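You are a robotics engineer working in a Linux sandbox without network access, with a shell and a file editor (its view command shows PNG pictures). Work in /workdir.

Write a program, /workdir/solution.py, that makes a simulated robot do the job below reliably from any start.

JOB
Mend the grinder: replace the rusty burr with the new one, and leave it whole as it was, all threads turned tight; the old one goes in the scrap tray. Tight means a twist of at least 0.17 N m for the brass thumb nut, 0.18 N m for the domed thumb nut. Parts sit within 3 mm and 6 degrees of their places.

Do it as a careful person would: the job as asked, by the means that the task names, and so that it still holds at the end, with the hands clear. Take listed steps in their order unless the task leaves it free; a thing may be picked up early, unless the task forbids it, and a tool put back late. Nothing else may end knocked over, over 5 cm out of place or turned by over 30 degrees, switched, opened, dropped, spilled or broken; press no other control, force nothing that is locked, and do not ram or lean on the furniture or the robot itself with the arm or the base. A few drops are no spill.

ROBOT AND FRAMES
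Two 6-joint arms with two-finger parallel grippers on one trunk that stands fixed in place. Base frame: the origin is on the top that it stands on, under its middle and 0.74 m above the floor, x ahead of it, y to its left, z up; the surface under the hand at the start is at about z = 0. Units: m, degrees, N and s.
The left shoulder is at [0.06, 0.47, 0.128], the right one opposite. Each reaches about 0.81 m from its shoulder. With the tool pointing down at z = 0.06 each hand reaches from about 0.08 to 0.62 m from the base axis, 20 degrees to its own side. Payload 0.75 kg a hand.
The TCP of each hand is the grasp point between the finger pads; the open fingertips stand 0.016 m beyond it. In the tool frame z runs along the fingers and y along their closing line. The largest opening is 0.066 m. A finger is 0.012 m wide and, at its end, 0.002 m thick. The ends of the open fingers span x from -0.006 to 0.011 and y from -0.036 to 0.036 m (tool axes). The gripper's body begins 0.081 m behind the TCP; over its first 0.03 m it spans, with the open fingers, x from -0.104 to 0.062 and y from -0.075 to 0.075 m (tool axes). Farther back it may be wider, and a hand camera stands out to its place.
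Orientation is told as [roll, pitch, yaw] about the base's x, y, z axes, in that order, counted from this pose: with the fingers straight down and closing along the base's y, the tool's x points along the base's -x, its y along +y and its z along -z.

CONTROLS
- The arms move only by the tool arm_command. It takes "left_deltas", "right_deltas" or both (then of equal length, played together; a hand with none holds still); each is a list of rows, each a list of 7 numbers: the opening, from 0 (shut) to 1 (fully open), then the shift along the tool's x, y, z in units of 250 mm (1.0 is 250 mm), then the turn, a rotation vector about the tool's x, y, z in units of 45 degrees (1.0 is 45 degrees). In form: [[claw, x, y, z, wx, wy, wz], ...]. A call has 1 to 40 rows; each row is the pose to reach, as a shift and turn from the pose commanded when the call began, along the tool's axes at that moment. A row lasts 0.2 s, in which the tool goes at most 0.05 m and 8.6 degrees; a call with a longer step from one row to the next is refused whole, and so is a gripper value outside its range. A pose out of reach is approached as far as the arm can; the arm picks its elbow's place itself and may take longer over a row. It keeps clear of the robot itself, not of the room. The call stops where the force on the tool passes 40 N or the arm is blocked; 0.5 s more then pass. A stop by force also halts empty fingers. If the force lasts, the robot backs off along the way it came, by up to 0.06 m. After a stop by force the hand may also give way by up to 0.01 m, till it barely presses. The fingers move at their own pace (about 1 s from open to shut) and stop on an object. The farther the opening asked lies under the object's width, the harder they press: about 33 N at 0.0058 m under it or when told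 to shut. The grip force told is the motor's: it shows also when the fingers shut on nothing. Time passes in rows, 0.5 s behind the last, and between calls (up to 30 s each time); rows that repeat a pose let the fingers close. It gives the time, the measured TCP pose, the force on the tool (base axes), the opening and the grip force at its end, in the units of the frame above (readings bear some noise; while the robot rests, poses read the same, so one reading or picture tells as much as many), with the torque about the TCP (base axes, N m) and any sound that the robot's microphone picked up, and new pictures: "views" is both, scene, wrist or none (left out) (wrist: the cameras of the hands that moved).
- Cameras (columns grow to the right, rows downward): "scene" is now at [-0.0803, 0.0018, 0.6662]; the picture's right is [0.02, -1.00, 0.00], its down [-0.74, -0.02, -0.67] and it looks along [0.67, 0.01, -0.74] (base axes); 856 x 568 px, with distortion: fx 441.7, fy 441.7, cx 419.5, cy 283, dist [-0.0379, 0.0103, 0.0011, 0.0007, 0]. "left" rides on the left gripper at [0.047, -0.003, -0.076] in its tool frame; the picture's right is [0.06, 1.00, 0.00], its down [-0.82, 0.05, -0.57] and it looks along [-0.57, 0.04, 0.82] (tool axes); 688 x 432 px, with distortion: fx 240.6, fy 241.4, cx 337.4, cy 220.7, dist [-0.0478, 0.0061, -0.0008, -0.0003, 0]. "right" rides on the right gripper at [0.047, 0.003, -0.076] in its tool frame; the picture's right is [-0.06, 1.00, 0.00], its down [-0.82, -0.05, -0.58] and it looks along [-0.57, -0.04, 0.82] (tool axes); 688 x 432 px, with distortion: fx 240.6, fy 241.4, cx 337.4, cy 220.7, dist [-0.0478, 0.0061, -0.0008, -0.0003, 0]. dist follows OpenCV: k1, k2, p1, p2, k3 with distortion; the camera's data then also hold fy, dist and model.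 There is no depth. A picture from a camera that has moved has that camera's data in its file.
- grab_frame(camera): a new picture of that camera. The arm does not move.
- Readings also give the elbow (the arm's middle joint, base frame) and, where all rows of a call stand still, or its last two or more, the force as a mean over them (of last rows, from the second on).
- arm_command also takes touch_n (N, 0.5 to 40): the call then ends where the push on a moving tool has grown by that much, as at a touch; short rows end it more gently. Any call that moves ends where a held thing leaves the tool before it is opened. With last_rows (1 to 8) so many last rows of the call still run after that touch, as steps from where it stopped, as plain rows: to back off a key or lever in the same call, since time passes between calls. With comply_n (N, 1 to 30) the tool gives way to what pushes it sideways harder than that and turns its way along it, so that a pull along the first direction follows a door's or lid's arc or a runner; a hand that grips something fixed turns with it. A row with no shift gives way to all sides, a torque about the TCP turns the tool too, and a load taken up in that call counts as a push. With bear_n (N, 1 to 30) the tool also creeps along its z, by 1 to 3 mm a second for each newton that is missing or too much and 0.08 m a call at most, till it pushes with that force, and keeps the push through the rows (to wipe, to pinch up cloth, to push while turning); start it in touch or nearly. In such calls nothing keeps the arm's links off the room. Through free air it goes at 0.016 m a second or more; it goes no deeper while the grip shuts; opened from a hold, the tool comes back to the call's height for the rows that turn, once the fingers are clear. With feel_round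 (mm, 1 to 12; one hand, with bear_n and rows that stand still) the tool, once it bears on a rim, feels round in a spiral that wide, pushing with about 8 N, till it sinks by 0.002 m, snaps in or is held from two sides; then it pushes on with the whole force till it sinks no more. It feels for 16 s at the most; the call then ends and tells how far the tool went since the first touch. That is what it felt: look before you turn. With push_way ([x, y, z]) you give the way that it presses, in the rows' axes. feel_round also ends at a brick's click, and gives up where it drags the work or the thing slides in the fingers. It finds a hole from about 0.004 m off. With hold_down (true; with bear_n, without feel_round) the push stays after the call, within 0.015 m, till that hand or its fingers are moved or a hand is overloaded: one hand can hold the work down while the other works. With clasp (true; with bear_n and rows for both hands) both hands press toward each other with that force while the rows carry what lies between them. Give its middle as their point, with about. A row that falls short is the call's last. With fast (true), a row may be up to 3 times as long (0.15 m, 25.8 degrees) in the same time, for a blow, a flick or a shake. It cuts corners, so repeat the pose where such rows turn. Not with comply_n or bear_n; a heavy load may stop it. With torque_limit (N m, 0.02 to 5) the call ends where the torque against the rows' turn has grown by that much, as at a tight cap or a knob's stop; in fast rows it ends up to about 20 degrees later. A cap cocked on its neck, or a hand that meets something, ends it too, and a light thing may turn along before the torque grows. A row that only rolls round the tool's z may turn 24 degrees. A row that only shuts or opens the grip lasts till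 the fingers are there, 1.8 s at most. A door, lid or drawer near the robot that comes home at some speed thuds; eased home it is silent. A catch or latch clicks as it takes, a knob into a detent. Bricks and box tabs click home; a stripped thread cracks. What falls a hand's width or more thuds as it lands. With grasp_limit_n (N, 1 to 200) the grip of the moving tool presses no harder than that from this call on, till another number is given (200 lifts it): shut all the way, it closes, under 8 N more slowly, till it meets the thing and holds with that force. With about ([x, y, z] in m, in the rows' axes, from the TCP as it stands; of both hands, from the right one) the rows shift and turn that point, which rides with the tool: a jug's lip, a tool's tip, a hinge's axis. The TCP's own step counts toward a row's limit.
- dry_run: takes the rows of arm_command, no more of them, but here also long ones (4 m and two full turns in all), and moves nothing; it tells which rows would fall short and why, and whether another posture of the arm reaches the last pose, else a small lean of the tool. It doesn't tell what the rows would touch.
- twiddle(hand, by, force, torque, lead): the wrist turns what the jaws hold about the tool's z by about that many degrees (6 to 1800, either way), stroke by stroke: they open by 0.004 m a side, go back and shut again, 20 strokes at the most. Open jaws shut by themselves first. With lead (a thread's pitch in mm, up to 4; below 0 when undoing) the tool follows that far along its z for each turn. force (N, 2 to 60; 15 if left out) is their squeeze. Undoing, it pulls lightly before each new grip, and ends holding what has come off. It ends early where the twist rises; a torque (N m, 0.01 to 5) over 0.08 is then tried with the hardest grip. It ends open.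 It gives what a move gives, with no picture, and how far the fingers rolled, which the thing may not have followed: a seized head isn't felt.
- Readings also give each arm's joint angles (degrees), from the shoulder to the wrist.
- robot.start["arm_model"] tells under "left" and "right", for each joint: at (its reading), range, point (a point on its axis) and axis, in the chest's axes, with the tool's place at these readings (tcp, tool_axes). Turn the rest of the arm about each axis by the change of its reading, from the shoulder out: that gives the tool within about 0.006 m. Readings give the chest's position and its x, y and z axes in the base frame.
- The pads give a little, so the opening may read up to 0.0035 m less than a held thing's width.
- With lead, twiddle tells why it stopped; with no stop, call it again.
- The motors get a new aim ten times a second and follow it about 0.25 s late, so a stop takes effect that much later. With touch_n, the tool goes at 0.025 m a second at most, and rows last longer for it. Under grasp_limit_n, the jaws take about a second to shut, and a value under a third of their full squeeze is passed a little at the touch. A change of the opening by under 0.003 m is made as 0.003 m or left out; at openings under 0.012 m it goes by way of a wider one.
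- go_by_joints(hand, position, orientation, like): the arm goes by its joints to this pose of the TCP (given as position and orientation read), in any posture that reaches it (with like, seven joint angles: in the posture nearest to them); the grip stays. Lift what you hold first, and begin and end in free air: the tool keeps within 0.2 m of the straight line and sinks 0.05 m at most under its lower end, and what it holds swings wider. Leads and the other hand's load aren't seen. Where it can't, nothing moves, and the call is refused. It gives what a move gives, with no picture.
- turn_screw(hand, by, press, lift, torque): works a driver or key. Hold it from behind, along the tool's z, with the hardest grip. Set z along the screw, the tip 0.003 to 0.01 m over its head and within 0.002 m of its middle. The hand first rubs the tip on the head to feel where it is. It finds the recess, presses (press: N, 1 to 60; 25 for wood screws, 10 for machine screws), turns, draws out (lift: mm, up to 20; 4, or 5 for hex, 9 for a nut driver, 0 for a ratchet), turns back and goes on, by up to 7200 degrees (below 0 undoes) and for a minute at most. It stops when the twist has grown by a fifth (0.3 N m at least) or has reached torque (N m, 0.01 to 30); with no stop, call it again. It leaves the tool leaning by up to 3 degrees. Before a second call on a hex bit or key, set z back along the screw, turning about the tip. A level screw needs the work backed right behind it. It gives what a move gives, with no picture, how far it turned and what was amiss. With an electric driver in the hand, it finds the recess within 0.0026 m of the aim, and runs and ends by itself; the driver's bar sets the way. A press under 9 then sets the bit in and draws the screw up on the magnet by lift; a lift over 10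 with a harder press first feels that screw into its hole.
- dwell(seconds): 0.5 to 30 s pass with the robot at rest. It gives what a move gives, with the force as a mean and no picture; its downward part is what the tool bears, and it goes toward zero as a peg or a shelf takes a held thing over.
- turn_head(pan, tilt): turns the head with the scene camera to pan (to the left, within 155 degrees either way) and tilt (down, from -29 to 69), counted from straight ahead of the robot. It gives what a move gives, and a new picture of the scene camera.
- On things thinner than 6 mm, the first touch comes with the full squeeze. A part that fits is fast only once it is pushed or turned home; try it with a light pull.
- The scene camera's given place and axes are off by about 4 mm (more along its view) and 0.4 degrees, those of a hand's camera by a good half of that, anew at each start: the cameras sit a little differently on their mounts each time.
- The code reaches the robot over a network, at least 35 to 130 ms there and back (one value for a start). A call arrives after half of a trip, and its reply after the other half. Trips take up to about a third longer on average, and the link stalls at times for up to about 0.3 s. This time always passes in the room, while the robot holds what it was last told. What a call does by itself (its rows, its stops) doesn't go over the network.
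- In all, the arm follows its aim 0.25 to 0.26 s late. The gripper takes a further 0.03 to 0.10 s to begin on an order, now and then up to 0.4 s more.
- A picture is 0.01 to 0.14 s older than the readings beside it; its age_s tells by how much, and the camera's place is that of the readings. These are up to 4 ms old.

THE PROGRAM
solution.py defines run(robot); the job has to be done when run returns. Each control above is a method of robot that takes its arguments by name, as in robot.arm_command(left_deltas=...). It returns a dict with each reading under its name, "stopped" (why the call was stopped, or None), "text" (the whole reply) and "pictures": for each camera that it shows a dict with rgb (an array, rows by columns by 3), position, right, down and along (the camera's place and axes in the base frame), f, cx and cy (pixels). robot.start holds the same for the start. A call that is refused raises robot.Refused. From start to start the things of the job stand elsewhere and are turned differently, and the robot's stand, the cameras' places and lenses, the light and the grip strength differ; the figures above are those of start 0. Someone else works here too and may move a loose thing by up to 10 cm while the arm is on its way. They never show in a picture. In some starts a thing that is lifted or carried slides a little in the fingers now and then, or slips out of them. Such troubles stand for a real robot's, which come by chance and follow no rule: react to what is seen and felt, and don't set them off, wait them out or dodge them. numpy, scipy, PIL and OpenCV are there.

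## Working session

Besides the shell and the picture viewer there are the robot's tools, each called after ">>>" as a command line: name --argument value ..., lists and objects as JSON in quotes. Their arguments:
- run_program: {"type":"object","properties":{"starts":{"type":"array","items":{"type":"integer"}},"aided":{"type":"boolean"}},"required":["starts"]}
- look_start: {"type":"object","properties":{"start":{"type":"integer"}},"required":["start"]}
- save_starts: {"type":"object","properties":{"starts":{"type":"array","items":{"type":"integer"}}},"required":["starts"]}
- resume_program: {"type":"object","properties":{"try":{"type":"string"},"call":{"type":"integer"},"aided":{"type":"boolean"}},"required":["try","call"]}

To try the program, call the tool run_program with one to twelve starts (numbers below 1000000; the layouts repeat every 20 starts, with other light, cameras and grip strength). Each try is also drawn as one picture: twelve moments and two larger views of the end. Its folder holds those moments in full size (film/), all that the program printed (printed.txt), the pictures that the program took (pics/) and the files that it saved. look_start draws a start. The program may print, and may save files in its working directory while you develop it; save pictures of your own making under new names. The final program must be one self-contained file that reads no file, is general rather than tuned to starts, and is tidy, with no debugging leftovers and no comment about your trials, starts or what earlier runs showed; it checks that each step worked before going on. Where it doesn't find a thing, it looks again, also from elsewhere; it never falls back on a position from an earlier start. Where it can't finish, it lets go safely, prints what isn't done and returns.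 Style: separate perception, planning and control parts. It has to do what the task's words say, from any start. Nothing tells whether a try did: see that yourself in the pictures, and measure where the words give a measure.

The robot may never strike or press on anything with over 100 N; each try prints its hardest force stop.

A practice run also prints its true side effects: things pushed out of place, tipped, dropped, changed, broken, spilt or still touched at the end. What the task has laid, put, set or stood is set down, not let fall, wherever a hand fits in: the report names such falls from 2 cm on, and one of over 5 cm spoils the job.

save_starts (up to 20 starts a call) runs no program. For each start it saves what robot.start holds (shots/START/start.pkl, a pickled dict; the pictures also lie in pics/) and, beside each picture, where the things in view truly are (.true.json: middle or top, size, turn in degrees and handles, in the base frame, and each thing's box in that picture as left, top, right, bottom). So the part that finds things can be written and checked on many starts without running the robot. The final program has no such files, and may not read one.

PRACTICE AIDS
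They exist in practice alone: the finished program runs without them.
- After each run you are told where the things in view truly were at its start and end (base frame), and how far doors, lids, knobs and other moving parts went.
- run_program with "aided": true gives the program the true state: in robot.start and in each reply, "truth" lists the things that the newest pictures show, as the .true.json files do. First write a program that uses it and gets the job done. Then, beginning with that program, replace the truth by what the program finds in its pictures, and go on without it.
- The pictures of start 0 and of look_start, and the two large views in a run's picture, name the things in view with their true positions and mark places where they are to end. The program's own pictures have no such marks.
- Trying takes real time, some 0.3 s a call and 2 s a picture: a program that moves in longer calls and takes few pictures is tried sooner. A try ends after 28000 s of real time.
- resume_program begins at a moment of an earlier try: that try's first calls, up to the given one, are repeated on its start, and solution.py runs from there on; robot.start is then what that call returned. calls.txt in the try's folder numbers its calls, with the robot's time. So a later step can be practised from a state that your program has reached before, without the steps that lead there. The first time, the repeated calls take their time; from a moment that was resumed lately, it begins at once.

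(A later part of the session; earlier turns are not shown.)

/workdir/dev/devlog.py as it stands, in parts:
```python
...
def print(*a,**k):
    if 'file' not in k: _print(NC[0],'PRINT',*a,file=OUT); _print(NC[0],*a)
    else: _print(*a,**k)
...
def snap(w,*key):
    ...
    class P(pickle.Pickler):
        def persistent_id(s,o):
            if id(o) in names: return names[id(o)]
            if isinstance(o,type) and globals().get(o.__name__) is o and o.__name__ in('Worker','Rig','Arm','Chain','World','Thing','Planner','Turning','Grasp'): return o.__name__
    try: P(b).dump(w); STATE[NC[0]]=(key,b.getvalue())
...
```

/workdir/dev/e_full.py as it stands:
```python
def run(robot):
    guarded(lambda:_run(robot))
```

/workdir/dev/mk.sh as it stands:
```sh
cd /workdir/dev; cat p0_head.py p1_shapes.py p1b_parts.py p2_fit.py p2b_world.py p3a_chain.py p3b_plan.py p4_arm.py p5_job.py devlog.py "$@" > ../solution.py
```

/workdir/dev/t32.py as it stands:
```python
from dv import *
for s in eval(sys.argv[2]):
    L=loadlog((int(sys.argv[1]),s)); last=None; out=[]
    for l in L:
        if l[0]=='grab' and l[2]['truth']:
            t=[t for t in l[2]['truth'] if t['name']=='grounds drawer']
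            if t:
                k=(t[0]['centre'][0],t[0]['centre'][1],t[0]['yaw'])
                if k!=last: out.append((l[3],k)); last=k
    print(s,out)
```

```bash
cd /workdir/dev; export OMP_NUM_THREADS=1 OPENBLAS_NUM_THREADS=1; sed -i "s/'Planner','Turning','Grasp')/'Planner','Turning','Grasp','Alignment')/" devlog.py; sh mk.sh e_full.py; cd /tmp && python -c "
import sys; sys.path.insert(0,'/workdir'); import solution; print('ok')"; cd /workdir/dev; cat dv.py; cat t31.py; cat t30.py; cat /workdir/tr.sh; ls /workdir /workdir/runs 2>/dev/null | head -60; df -h /workdir | tail -1
```

```text
ok
import sys,pickle,glob,os
_src=''.join(open(os.environ.get('SRC','/workdir/dev/')+f).read() for f in open('/workdir/dev/mk.sh').read().split('cat ')[1].split(' devlog')[0].split())
exec(_src)
np.set_printoptions(suppress=True,linewidth=200,precision=4)
def rundir(n): return glob.glob('/workdir/runs/%03d_*'%n if isinstance(n,int) else '/workdir/runs/%03d_start%d'%tuple(n))[0]
def loadlog(n): return pickle.load(open(rundir(n)+'/log.pkl','rb'))
def views(n):
    out=[]
    for i,(a,b,d) in enumerate(loadlog(n)):
        if a=='grab':
            v=View(d['picture']); v.i=i+1; v.cam=b; v.d=d; v.given=v.frame
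            if 'frame' in d: v.frame=d['frame']
            out.append(v)
    return out
def draw(v,pts=(),k=2,roi=None,gam=1,label=None):
    im=v.rgb[...,::-1]
    if gam!=1: im=(255*(im/255.)**gam).astype(np.uint8)
    im=cv2.resize(im,None,fx=k,fy=k,interpolation=cv2.INTER_CUBIC)
    for P,col in zip(pts,[(0,255,0),(255,0,255),(255,255,0),(0,0,255)]*9):
        for u,w in (v.project(np.asarray(P)[:,:3]) if np.shape(P)[-1]>=3 else P):
            if 0<=u<2000 and 0<=w<2000: cv2.circle(im,(int(round((u+.5)*k-.5)),int(round((w+.5)*k-.5))),1,col,-1)
    if roi: im=im[int(roi[1]*k):int(roi[3]*k),int(roi[0]*k):int(roi[2]*k)].copy()
    cv2.putText(im,str(label if label is not None else getattr(v,'i','')),(3,15),0,.5,(0,255,255),1)
    return im
def grid(ims,n,path='/workdir/pics/z.png'):
    h=max(i.shape[0] for i in ims); w=max(i.shape[1] for i in ims)
    ims=[cv2.copyMakeBorder(i,0,h-i.shape[0],0,w-i.shape[1],cv2.BORDER_CONSTANT) for i in ims]
    while len(ims)%n: ims.append(ims[0]*0)
    cv2.imwrite(path,np.vstack([np.hstack(ims[i:i+n]) for i in range(0,len(ims),n)]))
def mm(v): return np.round(np.asarray(v)*1e3,1).tolist()
def plot(ys,x=None,w=950,h=230,title='',dots=False):
    im=np.full((h,w,3),255,np.uint8); lo=min(np.nanmin(y) for y in ys); hi=max(np.nanmax(y) for y in ys)+1e-9
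    for y,col in zip(ys,[(200,0,0),(0,0,220),(0,150,0),(0,140,200),(150,0,150),(0,0,0)]):
        xx=np.arange(len(y)) if x is None else np.asarray(x); P=np.c_[45+(xx-xx.min())/(np.ptp(xx)+1e-9)*(w-55),h-10-(np.asarray(y)-lo)/(hi-lo)*(h-20)].astype(np.int32)
        if not dots: cv2.polylines(im,[P],False,col,1,cv2.LINE_AA)
        for p in P: cv2.circle(im,tuple(int(a) for a in p),2,col,-1)
    cv2.putText(im,'%.2f'%hi,(0,14),0,.4,0); cv2.putText(im,'%.2f'%lo,(0,h-6),0,.4,0); cv2.putText(im,title+(' x %.2f..%.2f'%(xx.min(),xx.max()) if x is not None else ''),(60,14),0,.45,0); cv2.rectangle(im,(0,0),(w-1,h-1),(180,180,180))
    return im
def state(run,call):
    import io; key,b=pickle.load(open(rundir(run)+'/state.pkl','rb'))[call]
    class U(pickle.Unpickler):
        def persistent_load(s,k): return globals()[k]
    return U(io.BytesIO(b)).load()
def grabs(run,calls=None):
    out=[]; files=sorted([f for f in glob.glob(rundir(run)+'/pics/*.png') if 'scene' not in f and '/000_' not in f],key=lambda f:int(os.path.basename(f).split('_')[0])); L=[l for l in loadlog(run) if l[0]=='grab']
    if len(files)!=len(L): print('pics',len(files),'grabs',len(L))
    for (a,b,d,n),f in zip(L,files[-len(L):]):
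        if calls is None or n in calls:
            pic=dict(d['cam']); pic['rgb']=cv2.imread(f)[...,::-1]; v=View(pic); v.i=n; v.cam=b; v.d=d; v.given=v.frame
            v.frame=d['mount']; cov=np.zeros(v.covered.shape,np.uint8)
            for hull in Fingers(d['width']).hulls: cv2.fillConvexPoly(cov,cv2.convexHull(v.project(hull).astype(np.int32)),1)
            v.covered=cv2.dilate(cov,np.ones((7,7),np.uint8))>0
            v.frame=d['fits'][-1][0] if 'fits' in d else d['tool']@d['mount']; out.append(v)
    return out
from dv import *
S=pickle.load(open(rundir((17,2))+'/state.pkl','rb')); w=state((17,2),1640); P=w.planner; W=w.world; a=w.arms[1]; th=W.nuts[0]
print(w.load, w.busy and w.busy.side, a.pose[:3,3],a.opening,a.width)
G=P.plan_take(th,'between',w.busy); tool=shifted(G.tool(th),HOVER*UP); e=P.joints_for(a,tool); s=a.joints+a.offsets; cloud=W.cloud(); print(G.arm.side,s.round(),e.round())
for q in a.chain.blend(s,e,np.linspace(0,1,9)): print(mm(a.chain.tool_at(q)[:3,3]),round(1e3*P.gap(a,q,.035,cloud),1),end='; ')
print(P.plan_take(th,'seat',w.busy))
from t5 import *
for n in eval(sys.argv[1]):
    rig,W0,P=setup(n); W=World([a.chain.shoulder for a in rig.arms]); v=View(Fake.start['pictures']['scene']); t0=time.time()
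    ok=W.take_in(v)
    d=lambda a,b:None if a is None else (np.round(difference(a,b)[:3]*1e3).tolist(),round(yaw_of(a)),round(tilt_of(a)))
    g=part_guesses(v,W,W.new_burr,W.body[:3,3],1.0) if ok else []
    print(n,ok,d(W.body,W0.body),d(W.board,W0.board),d(W.tray,W0.tray),d(W.new_burr.frame,W0.new_burr.frame),['%.2f'%m for m,_ in g[:3]],'%.0fs'%(time.time()-t0),flush=True)
# usage: tr.sh run start from to [exclude-regex]
awk -v a=$3 -v b=$4 '$1>=a && $1<=b' /workdir/runs/$1_start$2/trace.txt | grep -Ev "${5:-zzzz}" | sed -E 's/ +/ /g; s/, /,/g; s/(front|rear) brass nut/\1/; s/move miss/mv/' | cut -c1-${W:-150}
/workdir:
dev
pics
runs
shots
solution.py
start0
tab.py
tr.sh

/workdir/runs:
002_start4
003_start4
004_start4
005_start4
006_start24
006_start25
006_start27
006_start29
007_start4
008_start4
009_start4
010_start25
010_start4
011_start25
011_start27
011_start4
012_start4
013_start4
014_start0
014_start1
014_start16
014_start17
014_start2
014_start6
015_start0
015_start1
015_start16
015_start17
015_start2
015_start6
016_start10
016_start11
016_start12
016_start13
016_start14
016_start15
016_start3
016_start4
016_start5
016_start7
016_start8
016_start9
017_start16
017_start19
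017_start2
017_start3
/dev/vda        252G  2.5G   79G   3% /
```

>>> run_program --starts '[2,17,18,1]' --aided true

```text
start 2: the program ran to its end; ended at 3225 s after 1883 calls; force stops 0; side effects: none; picture: runs/018_start2/film.png
truly, at the start (base frame, m): grounds drawer middle [0.272, 0.06, 0.045], turned -90.0 degrees; burr middle [0.329, -0.094, 0.03], turned -141.0 degrees; iron hopper middle [0.295, 0.06, 0.124], turned -90.0 degrees; crank middle [0.295, 0.017, 0.169], turned -90.0 degrees; brass thumb nut middle [0.238, 0.117, 0.109], turned -90.0 degrees; brass thumb nut middle [0.352, 0.003, 0.109], turned -90.0 degrees; domed thumb nut middle [0.295, 0.06, 0.173], turned -90.0 degrees; rusty burr middle [0.295, 0.06, 0.115], turned -90.0 degrees; scrap top [0.28, -0.365, 0.004], turned -90.0 degrees; coffee grinder middle [0.295, 0.06, 0.092], turned -90.0 degrees; grinder parts board middle [0.355, 0.06, 0.006], turned -90.0 degrees; scrap tray middle [0.28, -0.365, 0.011], turned -90.0 degrees; grinder leaflet middle [0.652, 0.102, 0.133], turned -96.0 degrees
truly, at the end (base frame, m): grounds drawer middle [0.294, 0.017, 0.045], turned -93.0 degrees; burr middle [0.318, 0.015, 0.115], turned -143.0 degrees; iron hopper middle [0.318, 0.015, 0.124], turned -93.0 degrees; crank middle [0.471, 0.067, 0.03], turned -90.0 degrees; brass thumb nut middle [0.262, 0.324, 0.02], turned -165.0 degrees; brass thumb nut middle [0.372, -0.044, 0.109], turned -63.0 degrees; domed thumb nut middle [0.43, 0.168, 0.022], turned 16.0 degrees; rusty burr middle [0.292, -0.393, 0.022], turned -137.0 degrees; scrap top [0.288, -0.397, 0.004], turned -89.0 degrees; scrap tray middle [0.288, -0.397, 0.011], turned -89.0 degrees
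216 Setback: the right arm fell short of its aim
457 Setback: the hopper is not where it should be
724 Setback: the front brass nut does not go onto its seat
853 Setback: the front brass nut does not go onto its seat
986 Setback: the front brass nut does not go onto its seat
1159 Setback: the front brass nut does not get tight
1335 Setback: the front brass nut does not get tight
1362 Setback: the left arm stopped in row 16 (left hand): the held thing left the tool; the commanded pose is now the measured one
1439 Setback: the front brass nut has missed its seat
1500 Setback: the front brass nut has missed its seat
1682 Setback: the front brass nut does not get tight
1717 Setback: the front brass nut is not where it should be
1722 Setback: the grinder is not where it was
1801 Setback: the front brass nut has missed its seat
1861 Setback: the front brass nut has missed its seat
1861 Not finished: too much went wrong. Not in place: domed nut, crank, front brass nut.
1883 cpu 660

start 17: the program ran to its end; ended at 1766 s after 1039 calls; force stops 0; side effects: none; picture: runs/018_start17/film.png
truly, at the start (base frame, m): grounds drawer middle [0.222, -0.04, 0.045], turned -90.0 degrees; burr middle [0.273, 0.1, 0.03], turned 38.0 degrees; iron hopper middle [0.245, -0.04, 0.124], turned -90.0 degrees; crank middle [0.245, -0.083, 0.169], turned -90.0 degrees; brass thumb nut middle [0.188, 0.017, 0.109], turned -90.0 degrees; brass thumb nut middle [0.302, -0.097, 0.109], turned -90.0 degrees; domed thumb nut middle [0.245, -0.04, 0.173], turned -90.0 degrees; rusty burr middle [0.245, -0.04, 0.115], turned -90.0 degrees; scrap top [0.23, -0.465, 0.004], turned -90.0 degrees; coffee grinder middle [0.245, -0.04, 0.092], turned -90.0 degrees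; scrap tray middle [0.23, -0.465, 0.011], turned -90.0 degrees; grinder parts board middle [0.305, -0.04, 0.006], turned -90.0 degrees; grinder leaflet middle [0.608, -0.054, 0.133], turned -93.0 degrees
truly, at the end (base frame, m): grounds drawer middle [0.221, -0.04, 0.045], turned -90.0 degrees; burr middle [0.245, -0.041, 0.115], turned 37.0 degrees; iron hopper middle [0.244, -0.04, 0.124], turned -90.0 degrees; crank middle [0.245, -0.083, 0.169], turned -90.0 degrees; brass thumb nut middle [0.188, 0.017, 0.109], turned -62.0 degrees; brass thumb nut middle [0.302, -0.098, 0.109], turned 86.0 degrees; domed thumb nut middle [0.245, -0.04, 0.173], turned 49.0 degrees; rusty burr middle [0.239, -0.468, 0.022], turned -165.0 degrees; scrap top [0.23, -0.465, 0.004], turned -90.0 degrees; scrap tray middle [0.23, -0.465, 0.011], turned -90.0 degrees
726 Setback: the crank has missed its seat
805 Setback: the crank has missed its seat
870 Setback: the crank has missed its seat
1037 The grinder has its new burr and is whole again; the rusty burr is in the scrap tray.
1039 cpu 296

start 18: the program ran to its end; ended at 1429 s after 842 calls; force stops 0; side effects: none; picture: runs/018_start18/film.png
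truly, at the start (base frame, m): grounds drawer middle [0.271, 0.06, 0.045], turned -90.0 degrees; burr middle [0.241, 0.29, 0.03], turned 62.0 degrees; iron hopper middle [0.295, 0.06, 0.124], turned -90.0 degrees; crank middle [0.295, 0.017, 0.169], turned -90.0 degrees; brass thumb nut middle [0.238, 0.117, 0.109], turned -90.0 degrees; brass thumb nut middle [0.352, 0.003, 0.109], turned -90.0 degrees; domed thumb nut middle [0.295, 0.06, 0.173], turned -90.0 degrees; rusty burr middle [0.295, 0.06, 0.115], turned -90.0 degrees; scrap top [0.28, -0.365, 0.004], turned -90.0 degrees; coffee grinder middle [0.295, 0.06, 0.092], turned -90.0 degrees; grinder parts board middle [0.355, 0.06, 0.006], turned -90.0 degrees; scrap tray middle [0.28, -0.365, 0.011], turned -90.0 degrees; grinder leaflet middle [0.665, 0.043, 0.133], turned -87.0 degrees
truly, at the end (base frame, m): grounds drawer middle [0.27, 0.058, 0.045], turned -92.0 degrees; burr middle [0.294, 0.057, 0.115], turned 58.0 degrees; iron hopper middle [0.294, 0.058, 0.124], turned -92.0 degrees; crank middle [0.292, 0.014, 0.169], turned -92.0 degrees; brass thumb nut middle [0.239, 0.116, 0.109], turned -64.0 degrees; brass thumb nut middle [0.348, -0.002, 0.109], turned -83.0 degrees; domed thumb nut middle [0.294, 0.057, 0.173], turned 148.0 degrees; rusty burr middle [0.278, -0.361, 0.022], turned -118.0 degrees; scrap top [0.28, -0.365, 0.004], turned -90.0 degrees; scrap tray middle [0.28, -0.365, 0.011], turned -90.0 degrees
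840 The grinder has its new burr and is whole again; the rusty burr is in the scrap tray.
842 cpu 192

start 1: the program ran to its end; ended at 1365 s after 790 calls; force stops 0; side effects: none; picture: runs/018_start1/film.png
truly, at the start (base frame, m): grounds drawer middle [0.271, 0.01, 0.045], turned -90.0 degrees; burr middle [0.348, -0.119, 0.03], turned -44.0 degrees; iron hopper middle [0.295, 0.01, 0.124], turned -90.0 degrees; crank middle [0.295, -0.033, 0.169], turned -90.0 degrees; brass thumb nut middle [0.238, 0.067, 0.109], turned -90.0 degrees; brass thumb nut middle [0.352, -0.047, 0.109], turned -90.0 degrees; domed thumb nut middle [0.295, 0.01, 0.173], turned -90.0 degrees; rusty burr middle [0.295, 0.01, 0.115], turned -90.0 degrees; scrap top [0.28, -0.415, 0.004], turned -90.0 degrees; coffee grinder middle [0.295, 0.01, 0.092], turned -90.0 degrees; grinder parts board middle [0.355, 0.01, 0.006], turned -90.0 degrees; scrap tray middle [0.28, -0.415, 0.011], turned -90.0 degrees; grinder leaflet middle [0.672, -0.104, 0.133], turned -90.0 degrees
truly, at the end (base frame, m): grounds drawer middle [0.271, 0.009, 0.045], turned -91.0 degrees; burr middle [0.295, 0.009, 0.115], turned -46.0 degrees; iron hopper middle [0.295, 0.009, 0.124], turned -91.0 degrees; crank middle [0.294, -0.034, 0.169], turned -90.0 degrees; brass thumb nut middle [0.238, 0.067, 0.109], turned -99.0 degrees; brass thumb nut middle [0.35, -0.049, 0.109], turned 102.0 degrees; domed thumb nut middle [0.294, 0.009, 0.173], turned 9.0 degrees; rusty burr middle [0.279, -0.411, 0.022], turned -149.0 degrees; scrap top [0.28, -0.415, 0.004], turned -90.0 degrees; scrap tray middle [0.28, -0.415, 0.011], turned -90.0 degrees
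788 The grinder has its new burr and is whole again; the rusty burr is in the scrap tray.
790 cpu 196
```

```bash
cd /workdir; mkdir -p dev/old18; cp dev/p*.py dev/devlog.py dev/old18/; W=170 sh tr.sh 018 2 195 260 "move miss|feel miss"; cd dev; OMP_NUM_THREADS=1 python t32.py 18 "[2]"
```

```text
201 lowered -0.5 p [418.8,299.5,30.1] F [-1.7,0.2,10.9] Tz 0.01 w 24.8/33
205 sight front True 0.76/55#0 [420.3,299.4,11.7] tl 0 TRUE d=[-9,6,0] tilt 0 yaw -29.0
205 BRING rear aside t 386.8
205 TAKE rear right lean 0 t 386.8
206 travel left miss [-2.8,1.5,0.1] q [-1.0,-30.0,106.0,2.0,100.0,-1.0] p [257.1,471.4,290.1] F [1.2,-0.1,-1.5] Tz 0.06 w 34.8/0
208 travel right miss [2.9,-0.9,-4.2] q [61.0,51.0,27.0,-5.0,102.0,-113.0] p [350.4,6.8,138.8] F [-5.2,-10.5,-2.4] Tz 0.03 w 35.1/0
209 fix [-1.5,2.8,-1.5] [-0.4,-0.1,0.3] 0.87 151 w83
209 fix [-1.5,2.8,-1.5] [-0.4,-0.1,0.3] 0.89 154 w87
209 sight rear True 0.82/59#0 [0.1,0.0,0.2] tl 0 TRUE d=[-6,3,0] tilt 0 yaw -90.0
211 fix [0.2,0.0,0.0] [-0.0,0.0,-0.0] 0.90 153 w91
211 sight rear True 0.83/60#0 [0.0,0.1,0.1] tl 0 TRUE d=[-6,3,0] tilt 0 yaw -90.0
213 fix [0.0,0.4,0.1] [0.0,-0.0,0.1] 0.84 138 w74
213 sight rear True 0.86/62#0 [0.1,-0.0,0.2] tl 0 TRUE d=[-6,3,0] tilt 0 yaw -90.0
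216 >> right hand out of reach,approached as far as the arm can: row 4 (row 4: joint 6 at its end (1 is at the shoulder); short by 0.002 m and 18.0 degrees)
216 roll 2 -100.62392487630405 p [351.1,4.7,118.3] F [9.9,13.8,1.8] Tz -0.25 w 34.8/0 yaw -126
216 PRINT Setback: the right arm fell short of its aim
216 WITHDRAW
220 travel right miss [-1.9,0.5,0.9] q [1.0,-29.0,105.0,-4.0,102.0,2.0] p [258.0,-469.6,290.9] F [4.4,-0.5,3.2] Tz 0.04 w 35.1/0
221 take_in True ([288,62,12],0,0) ([354,63,12],0,0)
222 travel right miss [-2.4,-1.4,-5.5] q [70.0,25.0,53.0,-7.0,87.0,10.0] p [256.7,9.2,248.6] F [-3.5,-7.2,-3.5] Tz -0.01 w 35.1/0
225 fix [1.0,-0.9,0.6] [-0.2,-0.0,0.7] 0.78 248 w134
225 fix [1.0,-0.9,0.6] [-0.2,-0.0,0.8] 0.77 246 w132
226 travel right miss [0.5,0.1,-2.4] q [0.0,-28.0,106.0,-3.0,101.0,1.0] p [260.4,-470.0,287.6] F [3.0,-0.1,2.8] Tz -0.01 w 65.9/0
227 travel left miss [1.3,-0.4,-2.9] q [61.0,19.0,57.0,1.0,101.0,2.0] p [278.8,81.7,260.5] F [-3.1,5.1,-3.4] Tz -0.04 w 34.8/0
230 fix [-2.2,-2.6,-0.2] [-0.4,0.1,-0.0] 0.82 277 w161
230 fix [-2.3,-2.6,-0.2] [-0.4,0.0,-0.0] 0.81 276 w160
230 survey [-4.7,1.5,0.0] ([289,62,12],0,0) [[-0.0,0.2,0.1,-1.2,3.0,-0.8],[-1.3,-0.3,-0.2,3.9,1.8,-1.8]]
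230 BRING rear aside t 451.3
230 TAKE rear right lean 0 t 451.3
231 travel left miss [-0.0,-0.1,-2.1] q [-1.0,-29.0,106.0,2.0,100.0,0.0] p [259.9,469.8,287.9] F [4.1,-0.2,2.4] Tz -0.02 w 65.9/0
233 travel right miss [2.4,-1.5,-5.8] q [60.0,48.0,32.0,-4.0,99.0,67.0] p [347.9,3.2,137.3] F [-4.6,-9.2,-3.0] Tz -0.02 w 35.1/0
234 fix [-1.1,-0.3,-0.8] [0.1,-0.1,0.1] 0.93 102 w67
234 fix [-1.1,-0.4,-0.9] [0.1,-0.2,0.1] 0.92 101 w66
234 sight rear True 0.68/49#0 [0.0,0.0,0.4] tl 0 TRUE d=[-5,3,0] tilt 0 yaw -89.0
236 fix [-0.1,-0.3,-0.1] [0.0,-0.0,-0.0] 0.92 105 w67
236 sight rear True 0.76/55#0 [-0.0,0.0,0.5] tl 0 TRUE d=[-4,3,0] tilt 0 yaw -89.0
238 fix [0.1,0.2,0.0] [0.0,0.0,0.1] 0.83 62 w36
238 sight rear True 0.73/51#0 [0.2,0.0,0.4] tl 0 TRUE d=[-4,3,0] tilt 0 yaw -89.0
242 roll 2 80.32662652313388 p [348.9,6.2,118.9] F [4.2,5.0,1.7] Tz 0.05 w 35.1/0 yaw -86
243 fix [-0.3,-0.1,0.1] [-0.0,0.0,0.0] 0.76 68 w39
243 sight rear True 0.85/60#0 [-0.1,0.1,0.5] tl 0 TRUE d=[-5,3,0] tilt 0 yaw -89.0
247 roll 18 -80.0 p [347.5,5.7,120.0] F [-1.7,-4.3,-2.9] Tz 0.02 w 34.8/0 yaw -86
248 fix [0.1,0.0,-0.1] [-0.0,0.0,-0.1] 0.76 69 w38
248 fix [0.1,0.0,-0.2] [-0.0,0.0,-0.0] 0.76 68 w38
248 sight rear True 0.81/58#0 [-0.1,0.1,1.2] tl 0 TRUE d=[-5,3,0] tilt 0 yaw 149.0
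250 roll 18 -80.0 p [345.7,4.8,122.2] F [-1.0,-0.5,-1.7] Tz 0.01 w 34.8/0 yaw -86
251 fix [0.5,0.9,-0.0] [0.0,-0.0,0.1] 0.68 60 w30
251 fix [1.1,1.5,-0.4] [-0.0,-0.0,0.8] 0.86 74 w46
251 sight rear True 0.78/56#0 [0.1,0.3,1.6] tl 0 TRUE d=[-5,3,1] tilt 0 yaw 15.0
253 roll 18 -80.0 p [345.0,3.5,125.4] F [-2.3,-6.4,-2.5] Tz 0.04 w 34.8/0 yaw -86
254 fix [0.6,0.8,0.1] [-0.0,-0.0,0.2] 0.83 82 w48
254 sight rear True 0.85/61#0 [-0.0,0.1,2.1] tl 0 TRUE d=[-4,3,0] tilt 0 yaw -116.0
257 roll 18 -80.0 p [344.7,3.3,126.9] F [-2.1,-2.4,-1.3] Tz 0.0 w 34.8/0 yaw -86
258 fix [0.4,0.1,-0.0] [0.0,-0.0,0.1] 0.83 85 w50
258 sight rear True 0.82/59#0 [-0.1,0.2,3.0] tl 0 TRUE d=[-5,4,0] tilt 0 yaw 123.0
2 [(6, (0.272, 0.06, -90.0)), (34, (0.271, 0.06, -90.0)), (251, (0.271, 0.06, -91.0)), (254, (0.271, 0.059, -91.0)), (610, (0.27, 0.059, -92.0)), (783, (0.271, 0.059, -92.0)), (802, (0.271, 0.059, -91.0)), (827, (0.271, 0.058, -91.0)), (1367, (0.277, 0.046, -91.0)), (1444, (0.277, 0.048, -92.0)), (1505, (0.275, 0.05, -92.0)), (1640, (0.279, 0.045, -92.0)), (1655, (0.279, 0.046, -92.0)), (1677, (0.279, 0.045, -92.0)), (1687, (0.284, 0.044, -92.0)), (1709, (0.29, 0.032, -91.0)), (1716, (0.294, 0.011, -91.0)), (1722, (0.293, 0.011, -91.0)), (1806, (0.294, 0.014, -92.0)), (1866, (0.294, 0.017, -93.0))]
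```

View /workdir/runs/018_start2/film.png

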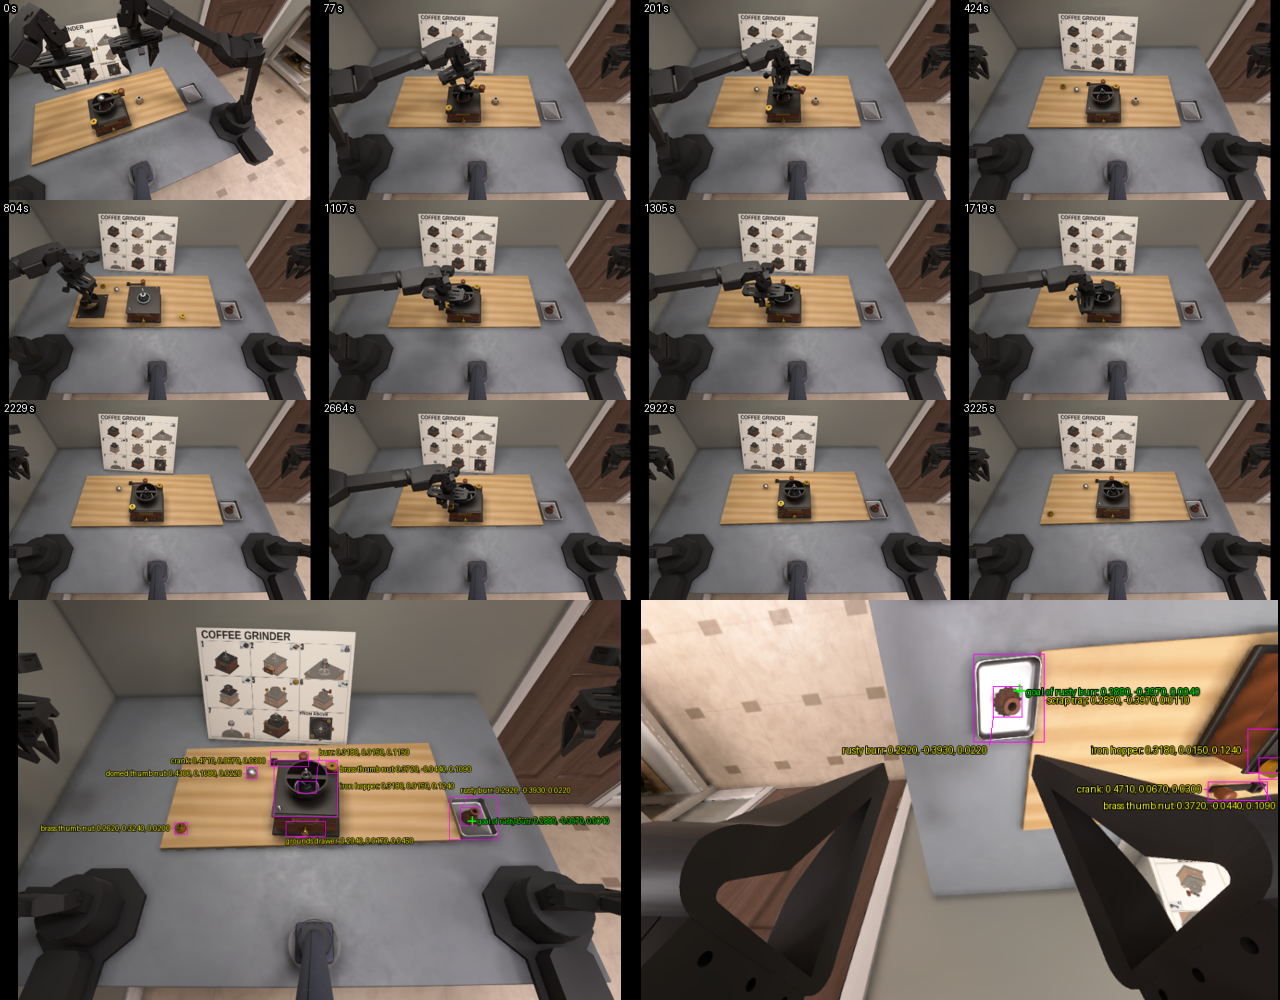

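```bash
cd /workdir; W=160 sh tr.sh 018 2 655 726 "feel miss|move miss"
```

```text
658 wiggle False p [234.5,119.8,128.8] F [-0.3,0.2,12.0] Tz -0.03 w 23.2/33
662 fix [-0.4,-0.0,0.1] [-0.0,0.0,0.0] 0.86 113 w57
662 load 0.80/35#0 H [-2.1,0.3,18.5] rel [6.4,0.3,16.8] [0.1,1.0,68.1] TRUE d=[-7,2,0] tilt 0 yaw -47.0
667 fix [0.3,0.5,-0.1] [0.1,0.0,0.0] 0.86 120 w61
667 load 0.82/36#0 H [-2.1,0.3,18.4] rel [4.8,2.3,16.4] [-0.7,-0.4,66.8] TRUE d=[-7,2,0] tilt 1 yaw -49.0
670 lowered 9.8 p [232.9,121.6,128.9] F [-0.2,1.1,12.7] Tz 0.02 w 23.2/33
671 fix [0.1,-0.5,0.0] [-0.0,-0.0,-0.0] 0.88 119 w59
671 load 0.80/35#0 H [-1.9,0.3,18.3] rel [4.9,1.8,9.8] [-0.3,0.3,66.7] TRUE d=[-7,3,0] tilt 1 yaw -49.0
675 fix [-0.2,0.3,-0.1] [0.0,0.0,0.0] 0.87 117 w57
675 load 0.80/35#1 H [-1.9,0.2,18.3] rel [5.4,1.2,16.6] [-0.2,0.3,66.8] TRUE d=[-7,2,1] tilt 1 yaw -49.0
678 fix [0.1,-0.0,-0.1] [0.0,-0.0,0.0] 0.86 119 w59
678 load 0.82/37#2 H [-1.9,0.2,18.3] rel [4.6,2.5,16.1] [-0.7,-0.4,67.0] TRUE d=[-7,2,1] tilt 2 yaw -49.0
682 lowered 9.6 p [232.9,121.8,128.6] F [-0.3,1.8,13.1] Tz -0.01 w 23.2/32
683 fix [-0.0,-0.2,-0.0] [-0.0,0.0,0.0] 0.85 115 w55
683 load 0.82/36#2 H [-1.8,0.3,18.4] rel [5.0,2.3,9.4] [0.2,0.5,66.5] TRUE d=[-6,2,-1] tilt 0 yaw -50.0
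691 wiggle False p [233.6,120.4,128.5] F [-0.8,1.3,11.7] Tz -0.06 w 23.2/33
695 fix [-0.1,0.0,0.1] [-0.0,0.0,0.0] 0.90 119 w61
695 load 0.80/36#2 H [-1.6,0.2,18.3] rel [5.8,1.3,15.5] [0.6,0.8,68.0] TRUE d=[-7,2,0] tilt 0 yaw -49.0
697 fix [0.1,-0.1,-0.1] [0.0,0.0,-0.1] 0.87 122 w60
697 load 0.78/35#2 H [-1.6,0.2,18.2] rel [5.5,2.2,15.2] [-0.5,0.2,67.2] TRUE d=[-7,2,0] tilt 1 yaw -49.0
701 lowered 9.5 p [232.5,122.5,128.4] F [-1.0,2.5,12.0] Tz -0.01 w 23.2/33
702 fix [0.4,0.0,0.0] [0.0,-0.0,-0.0] 0.74 103 w43
702 fix [0.4,-0.0,0.2] [0.1,0.0,-0.0] 0.76 106 w46
702 load 0.82/37#2 H [-1.6,0.2,18.3] rel [5.5,3.0,9.5] [-0.6,-0.1,66.7] TRUE d=[-8,3,0] tilt 1 yaw -50.0
706 fix [-0.3,-0.0,0.0] [-0.0,0.0,0.1] 0.82 117 w53
706 load 0.80/36#2 H [-1.5,0.2,18.2] rel [5.7,2.1,17.5] [-0.4,-0.0,66.8] TRUE d=[-7,2,-1] tilt 1 yaw -50.0
712 lowered 9.7 p [232.7,122.0,128.6] F [-2.0,3.8,10.7] Tz 0.0 w 23.2/33
713 fix [0.1,-0.1,0.0] [0.0,0.0,-0.1] 0.82 114 w53
713 load 0.80/35#0 H [-1.4,0.2,18.1] rel [5.3,2.4,9.9] [-0.3,-0.1,66.8] TRUE d=[-8,3,0] tilt 1 yaw -50.0
721 wiggle False p [233.2,120.5,128.5] F [-1.0,-0.8,8.0] Tz -0.01 w 23.2/33
724 fix [-0.2,0.1,0.1] [-0.0,0.0,0.0] 0.83 112 w55
724 load 0.79/34#1 H [-1.4,0.2,18.1] rel [5.2,2.1,15.1] [0.2,-0.1,68.1] TRUE d=[-7,3,0] tilt 1 yaw -49.0
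724 PRINT Setback: the front does not go onto its seat
724 WITHDRAW
```

```bash
cd /workdir; W=160 sh tr.sh 018 2 596 650 "feel miss|move miss|roll"; echo; W=160 sh tr.sh 018 17 700 730 "move miss|roll"
```

```text
601 >> stopped in row 4 (right hand): the torque grew by the amount asked; the commanded pose is now the measured one
610 fix [0.0,0.5,-0.0] [-0.0,0.0,0.1] 0.95 107 w78
610 sight rear True 0.79/57#0 [-0.0,-0.0,0.5] tl 0 TRUE d=[-3,3,0] tilt 0 yaw -64.0
610 BRING front seat t 1044.2
610 TAKE front left lean 0 t 1044.2
611 travel right miss [-2.2,-2.0,0.1] q [-0.0,-29.0,106.0,-2.0,102.0,1.0] p [257.7,-472.1,290.1] F [3.6,0.2,2.1] Tz 0.0 w 34.3/0
613 travel left miss [0.9,2.1,-1.2] q [25.0,14.0,102.0,1.0,62.0,27.0] p [421.2,301.6,74.5] F [-3.2,1.6,0.0] Tz 0.05 w 34.3/0
614 sight front True 0.79/57#0 [421.0,299.4,11.9] tl 0 TRUE d=[-8,6,0] tilt 0 yaw -29.0
616 sight front True 0.74/53#0 [421.0,299.1,12.1] tl 0 TRUE d=[-8,6,0] tilt 0 yaw -29.0
618 sight front True 0.78/56#0 [421.3,298.9,12.0] tl 0 TRUE d=[-8,6,0] tilt 0 yaw -29.0
625 load 0.87/40#0 H [-1.0,0.0,18.4] rel [177.6,185.1,-66.5] [-0.0,-0.3,75.5] TRUE d=[-8,7,0] tilt 0 yaw -29.0
627 travel left miss [0.1,0.3,3.8] q [64.0,7.0,96.0,1.0,73.0,57.0] p [235.6,121.8,146.3] F [-1.4,0.4,2.1] Tz -0.04 w 24.6/34
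628 fix [2.4,1.2,0.4] [-0.1,-0.2,0.1] 0.68 99 w40
628 fix [2.9,1.4,0.0] [-0.3,0.5,0.1] 0.93 136 w76
628 load 0.83/38#0 H [-0.9,0.1,18.5] rel [2.9,1.8,26.8] [-0.6,-0.1,67.3] TRUE d=[-6,2,1] tilt 1 yaw -38.0
631 fix [0.0,0.1,-0.2] [0.0,0.1,-0.0] 0.86 127 w66
631 load 0.85/39#2 H [-1.0,0.1,18.5] rel [4.0,2.6,19.0] [-0.1,-0.6,67.3] TRUE d=[-6,3,0] tilt 1 yaw -38.0
636 lowered 9.7 p [235.5,121.3,129.3] F [0.1,0.0,8.6] Tz 0.04 w 24.6/33
637 fix [0.2,-0.3,-0.0] [-0.0,0.0,-0.0] 0.84 121 w60
637 load 0.78/36#0 H [-1.0,0.1,18.6] rel [4.8,1.7,9.6] [-0.4,0.1,66.8] TRUE d=[-6,3,0] tilt 0 yaw -39.0
641 fix [-0.2,0.1,0.0] [-0.0,0.1,-0.0] 0.83 114 w57
641 load 0.84/37#2 H [-2.4,0.3,18.3] rel [6.3,1.2,17.2] [0.6,0.8,66.8] TRUE d=[-7,2,0] tilt 0 yaw -47.0
644 fix [0.1,-0.0,0.1] [-0.0,0.0,0.0] 0.89 123 w64
644 load 0.75/33#7 H [-2.4,0.3,18.4] rel [5.2,2.3,15.6] [-0.6,-0.2,66.8] TRUE d=[-7,2,0] tilt 1 yaw -47.0
649 lowered 9.7 p [233.5,121.5,129.0] F [-1.2,2.7,13.0] Tz 0.01 w 23.2/33
650 fix [-0.0,-0.1,0.0] [0.0,0.0,-0.0] 0.91 125 w64
650 load 0.78/35#2 H [-2.5,0.3,18.7] rel [5.3,2.0,9.4] [-0.4,0.1,66.9] TRUE d=[-7,2,-1] tilt 0 yaw -48.0

701 sight crank True 0.98/87#0 [359.8,-280.2,14.5] [0.0,-0.0,0.0] TRUE d=[-7,-2,3] tilt 0 yaw -89.0
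703 sight crank True 0.90/78#0 [359.9,-280.5,14.2] [1.0,-0.0,0.0] TRUE d=[-7,-3,2] tilt 0 yaw -89.0
709 load 0.70/44#0 H [-0.4,-0.0,19.6] rel [122.3,-236.9,-115.0] [0.8,-0.1,0.1] TRUE d=[-7,-2,0] tilt 0 yaw -89.0
711 travel right miss [0.6,-0.2,-5.4] q [69.0,23.0,64.0,-4.0,93.0,-27.0] p [241.7,-42.9,201.2] F [2.1,7.7,1.3] Tz -0.03 w 17.7/33
712 fix [-0.4,-1.6,0.4] [-0.0,0.2,0.0] 0.97 135 w87
712 fix [-0.4,-1.8,0.4] [0.1,0.2,0.0] 0.97 136 w88
712 load 0.59/37#2 H [-0.5,-0.1,20.3] rel [0.3,-2.0,30.3] [-1.9,-0.1,-1.1] TRUE d=[-5,0,0] tilt 2 yaw -91.0
713 feel miss [1.2,0.4,0.0] p [242.2,-42.8,199.1] F [2.9,7.3,0.7] Tz 0.02 w 17.7/33
714 feel miss [0.3,-0.0,-0.1] p [241.3,-43.2,196.5] F [2.5,7.3,1.5] Tz -0.04 w 17.7/33
715 feel miss [-1.3,0.2,-0.4] p [239.7,-43.0,193.6] F [2.3,7.6,1.5] Tz -0.02 w 17.7/34
716 feel miss [0.1,-0.1,-1.5] p [241.1,-43.2,189.6] F [0.6,3.0,-0.4] Tz 0.04 w 17.7/33
717 feel miss [0.5,0.2,1.5] p [241.5,-43.0,188.7] F [2.5,7.8,1.3] Tz -0.02 w 17.7/33
718 feel miss [0.5,0.2,0.1] p [241.5,-43.0,184.7] F [2.1,4.5,1.7] Tz 0.0 w 17.7/33
719 feel miss [0.3,0.2,0.4] p [241.3,-43.0,182.5] F [2.0,6.5,1.0] Tz 0.0 w 17.7/33
720 feel miss [0.5,0.8,-1.0] p [241.5,-42.4,178.6] F [0.6,2.4,-1.3] Tz 0.05 w 17.7/33
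721 feel miss [0.0,0.5,-0.2] p [241.0,-42.7,175.9] F [2.0,7.3,0.9] Tz 0.06 w 17.7/33
722 feel miss [-0.0,0.8,1.0] p [241.0,-42.4,174.4] F [1.7,4.3,1.0] Tz 0.0 w 17.7/33
723 feel miss [0.3,0.6,1.4] p [241.3,-42.6,172.3] F [0.8,3.1,0.7] Tz 0.0 w 17.7/33
724 feel miss [0.3,0.7,2.3] p [241.3,-42.5,170.7] F [1.5,4.4,7.3] Tz 0.0 w 17.7/33
725 feel miss [0.4,0.6,4.9] p [241.4,-42.6,170.8] F [1.0,3.3,9.7] Tz 0.01 w 17.7/33
725 lowered -0.5 p [241.4,-42.6,170.8] F [1.0,3.3,9.7] Tz 0.01 w 17.7/33
726 fix [-0.5,0.4,0.2] [0.0,-0.0,0.1] 0.93 113 w68
726 load 0.81/21#4 H [-1.5,-0.6,33.5] rel [0.7,1.1,-13.5] [2.6,-0.5,-0.6] TRUE d=[-4,0,-15] tilt 1 yaw -90.0
726 PRINT Setback: the crank has missed its seat
726 WITHDRAW
730 travel right miss [-0.9,1.2,1.2] q [35.0,6.0,110.0,-4.0,63.0,-61.0] p [358.7,-279.2,91.7] F [4.0,3.2,-2.0] Tz -0.03 w 17.7/32
```

```bash
cd /workdir; W=160 sh tr.sh 018 2 450 480 "feel miss|move miss|roll"
```

```text
452 fix [0.7,-0.4,0.0] [0.0,-0.0,-0.1] 0.80 128 w75
452 sight new burr True 0.77/57#0 [0.0,0.4,0.6] tl 0 TRUE d=[-5,3,0] tilt 0 yaw -142.0
452 BRING hopper seat t 783.2
452 TAKE hopper left lean 0 t 783.2
454 travel right miss [1.2,-0.2,-0.6] q [-0.0,-29.0,106.0,-3.0,101.0,1.0] p [261.1,-470.3,289.4] F [2.8,0.1,2.2] Tz -0.03 w 32.1/0
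455 travel left miss [0.3,1.8,-1.0] q [44.0,-6.0,120.0,1.0,63.0,-46.0] p [281.3,261.5,108.3] F [0.3,0.3,2.3] Tz 0.0 w 31.1/0
456 sight hopper False 0.06/11#0 [281.0,259.7,12.2] [0.0,-0.0,-1.0] TRUE d=[-30,-65,0] tilt 0 yaw -89.0 at [0.311,0.325,0.039]
457 sight hopper False 0.06/11#0 [281.0,259.7,12.2] [0.0,-0.0,-1.0] TRUE d=[-30,-65,0] tilt 0 yaw -89.0 at [0.311,0.325,0.039]
457 PRINT Setback: the hopper is not where it should be
457 WITHDRAW
459 FIND hopper ([281,260,12],0,-1) t 800.1
460 travel left miss [-0.4,-0.0,0.1] q [45.0,-16.0,114.0,1.0,79.0,16.0] p [250.7,278.0,191.4] F [0.8,-1.6,-3.1] Tz 0.01 w 31.1/0
462 guesses hopper [('1.03 0.80/193',([303,328,12],0,0)),('0.58 0.61/145',([303,328,13],0,0)),('0.45 0.33/39',([386,99,14],0,7))] TRUE d=[-8,3,0] tilt 0 yaw -89
463 travel left miss [-1.6,0.3,0.5] q [30.0,-20.0,117.0,2.0,79.0,1.0] p [279.6,342.3,191.8] F [3.3,-1.7,1.2] Tz 0.01 w 65.9/0
464 guesses hopper [('1.07 0.78/201',([302,329,12],0,0)),('0.78 0.69/179',([302,329,12],0,-90)),('0.70 0.79/204',([302,329,12],0,0))] TRUE d=[-9,4,0] tilt 0 yaw
464 recognise hopper ([302,329,12],0,0) TRUE d=[-9,4,0] tilt 0 yaw -89.0
464 BRING hopper seat t 810.2
464 TAKE hopper left lean 0 t 810.2
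466 travel left miss [1.2,-0.1,1.9] q [31.0,-10.0,124.0,1.0,63.0,-58.0] p [302.8,328.4,111.0] F [0.1,0.0,1.7] Tz -0.01 w 31.1/0
467 sight hopper True 0.70/134#0 [302.2,328.8,11.8] [0.0,-0.0,0.0] TRUE d=[-9,4,0] tilt 0 yaw -89.0
469 sight hopper True 0.64/110#0 [301.7,328.6,11.9] [0.0,-0.0,0.0] TRUE d=[-9,4,0] tilt 0 yaw -89.0
471 sight hopper True 0.59/89#0 [301.7,328.7,12.0] [0.0,0.0,0.0] TRUE d=[-9,4,0] tilt 0 yaw -89.0
477 load 0.54/73#6 H [0.2,0.3,51.8] rel [5.2,266.6,-62.2] [-0.2,-0.2,0.7] TRUE d=[-9,4,0] tilt 1 yaw -89.0
479 travel left miss [0.5,0.1,-1.4] q [61.0,23.0,56.0,1.0,98.0,-30.0] p [289.7,62.0,235.3] F [-2.9,7.3,-9.3] Tz 0.01 w 20.0/33
480 fix [-0.4,0.3,0.0] [0.0,0.0,0.0] 0.90 37 w20
480 load 0.64/87#3 H [0.3,0.2,51.6] rel [-0.2,0.9,86.7] [0.3,0.1,-1.9] TRUE d=[-4,4,1] tilt 0 yaw -91.0
```

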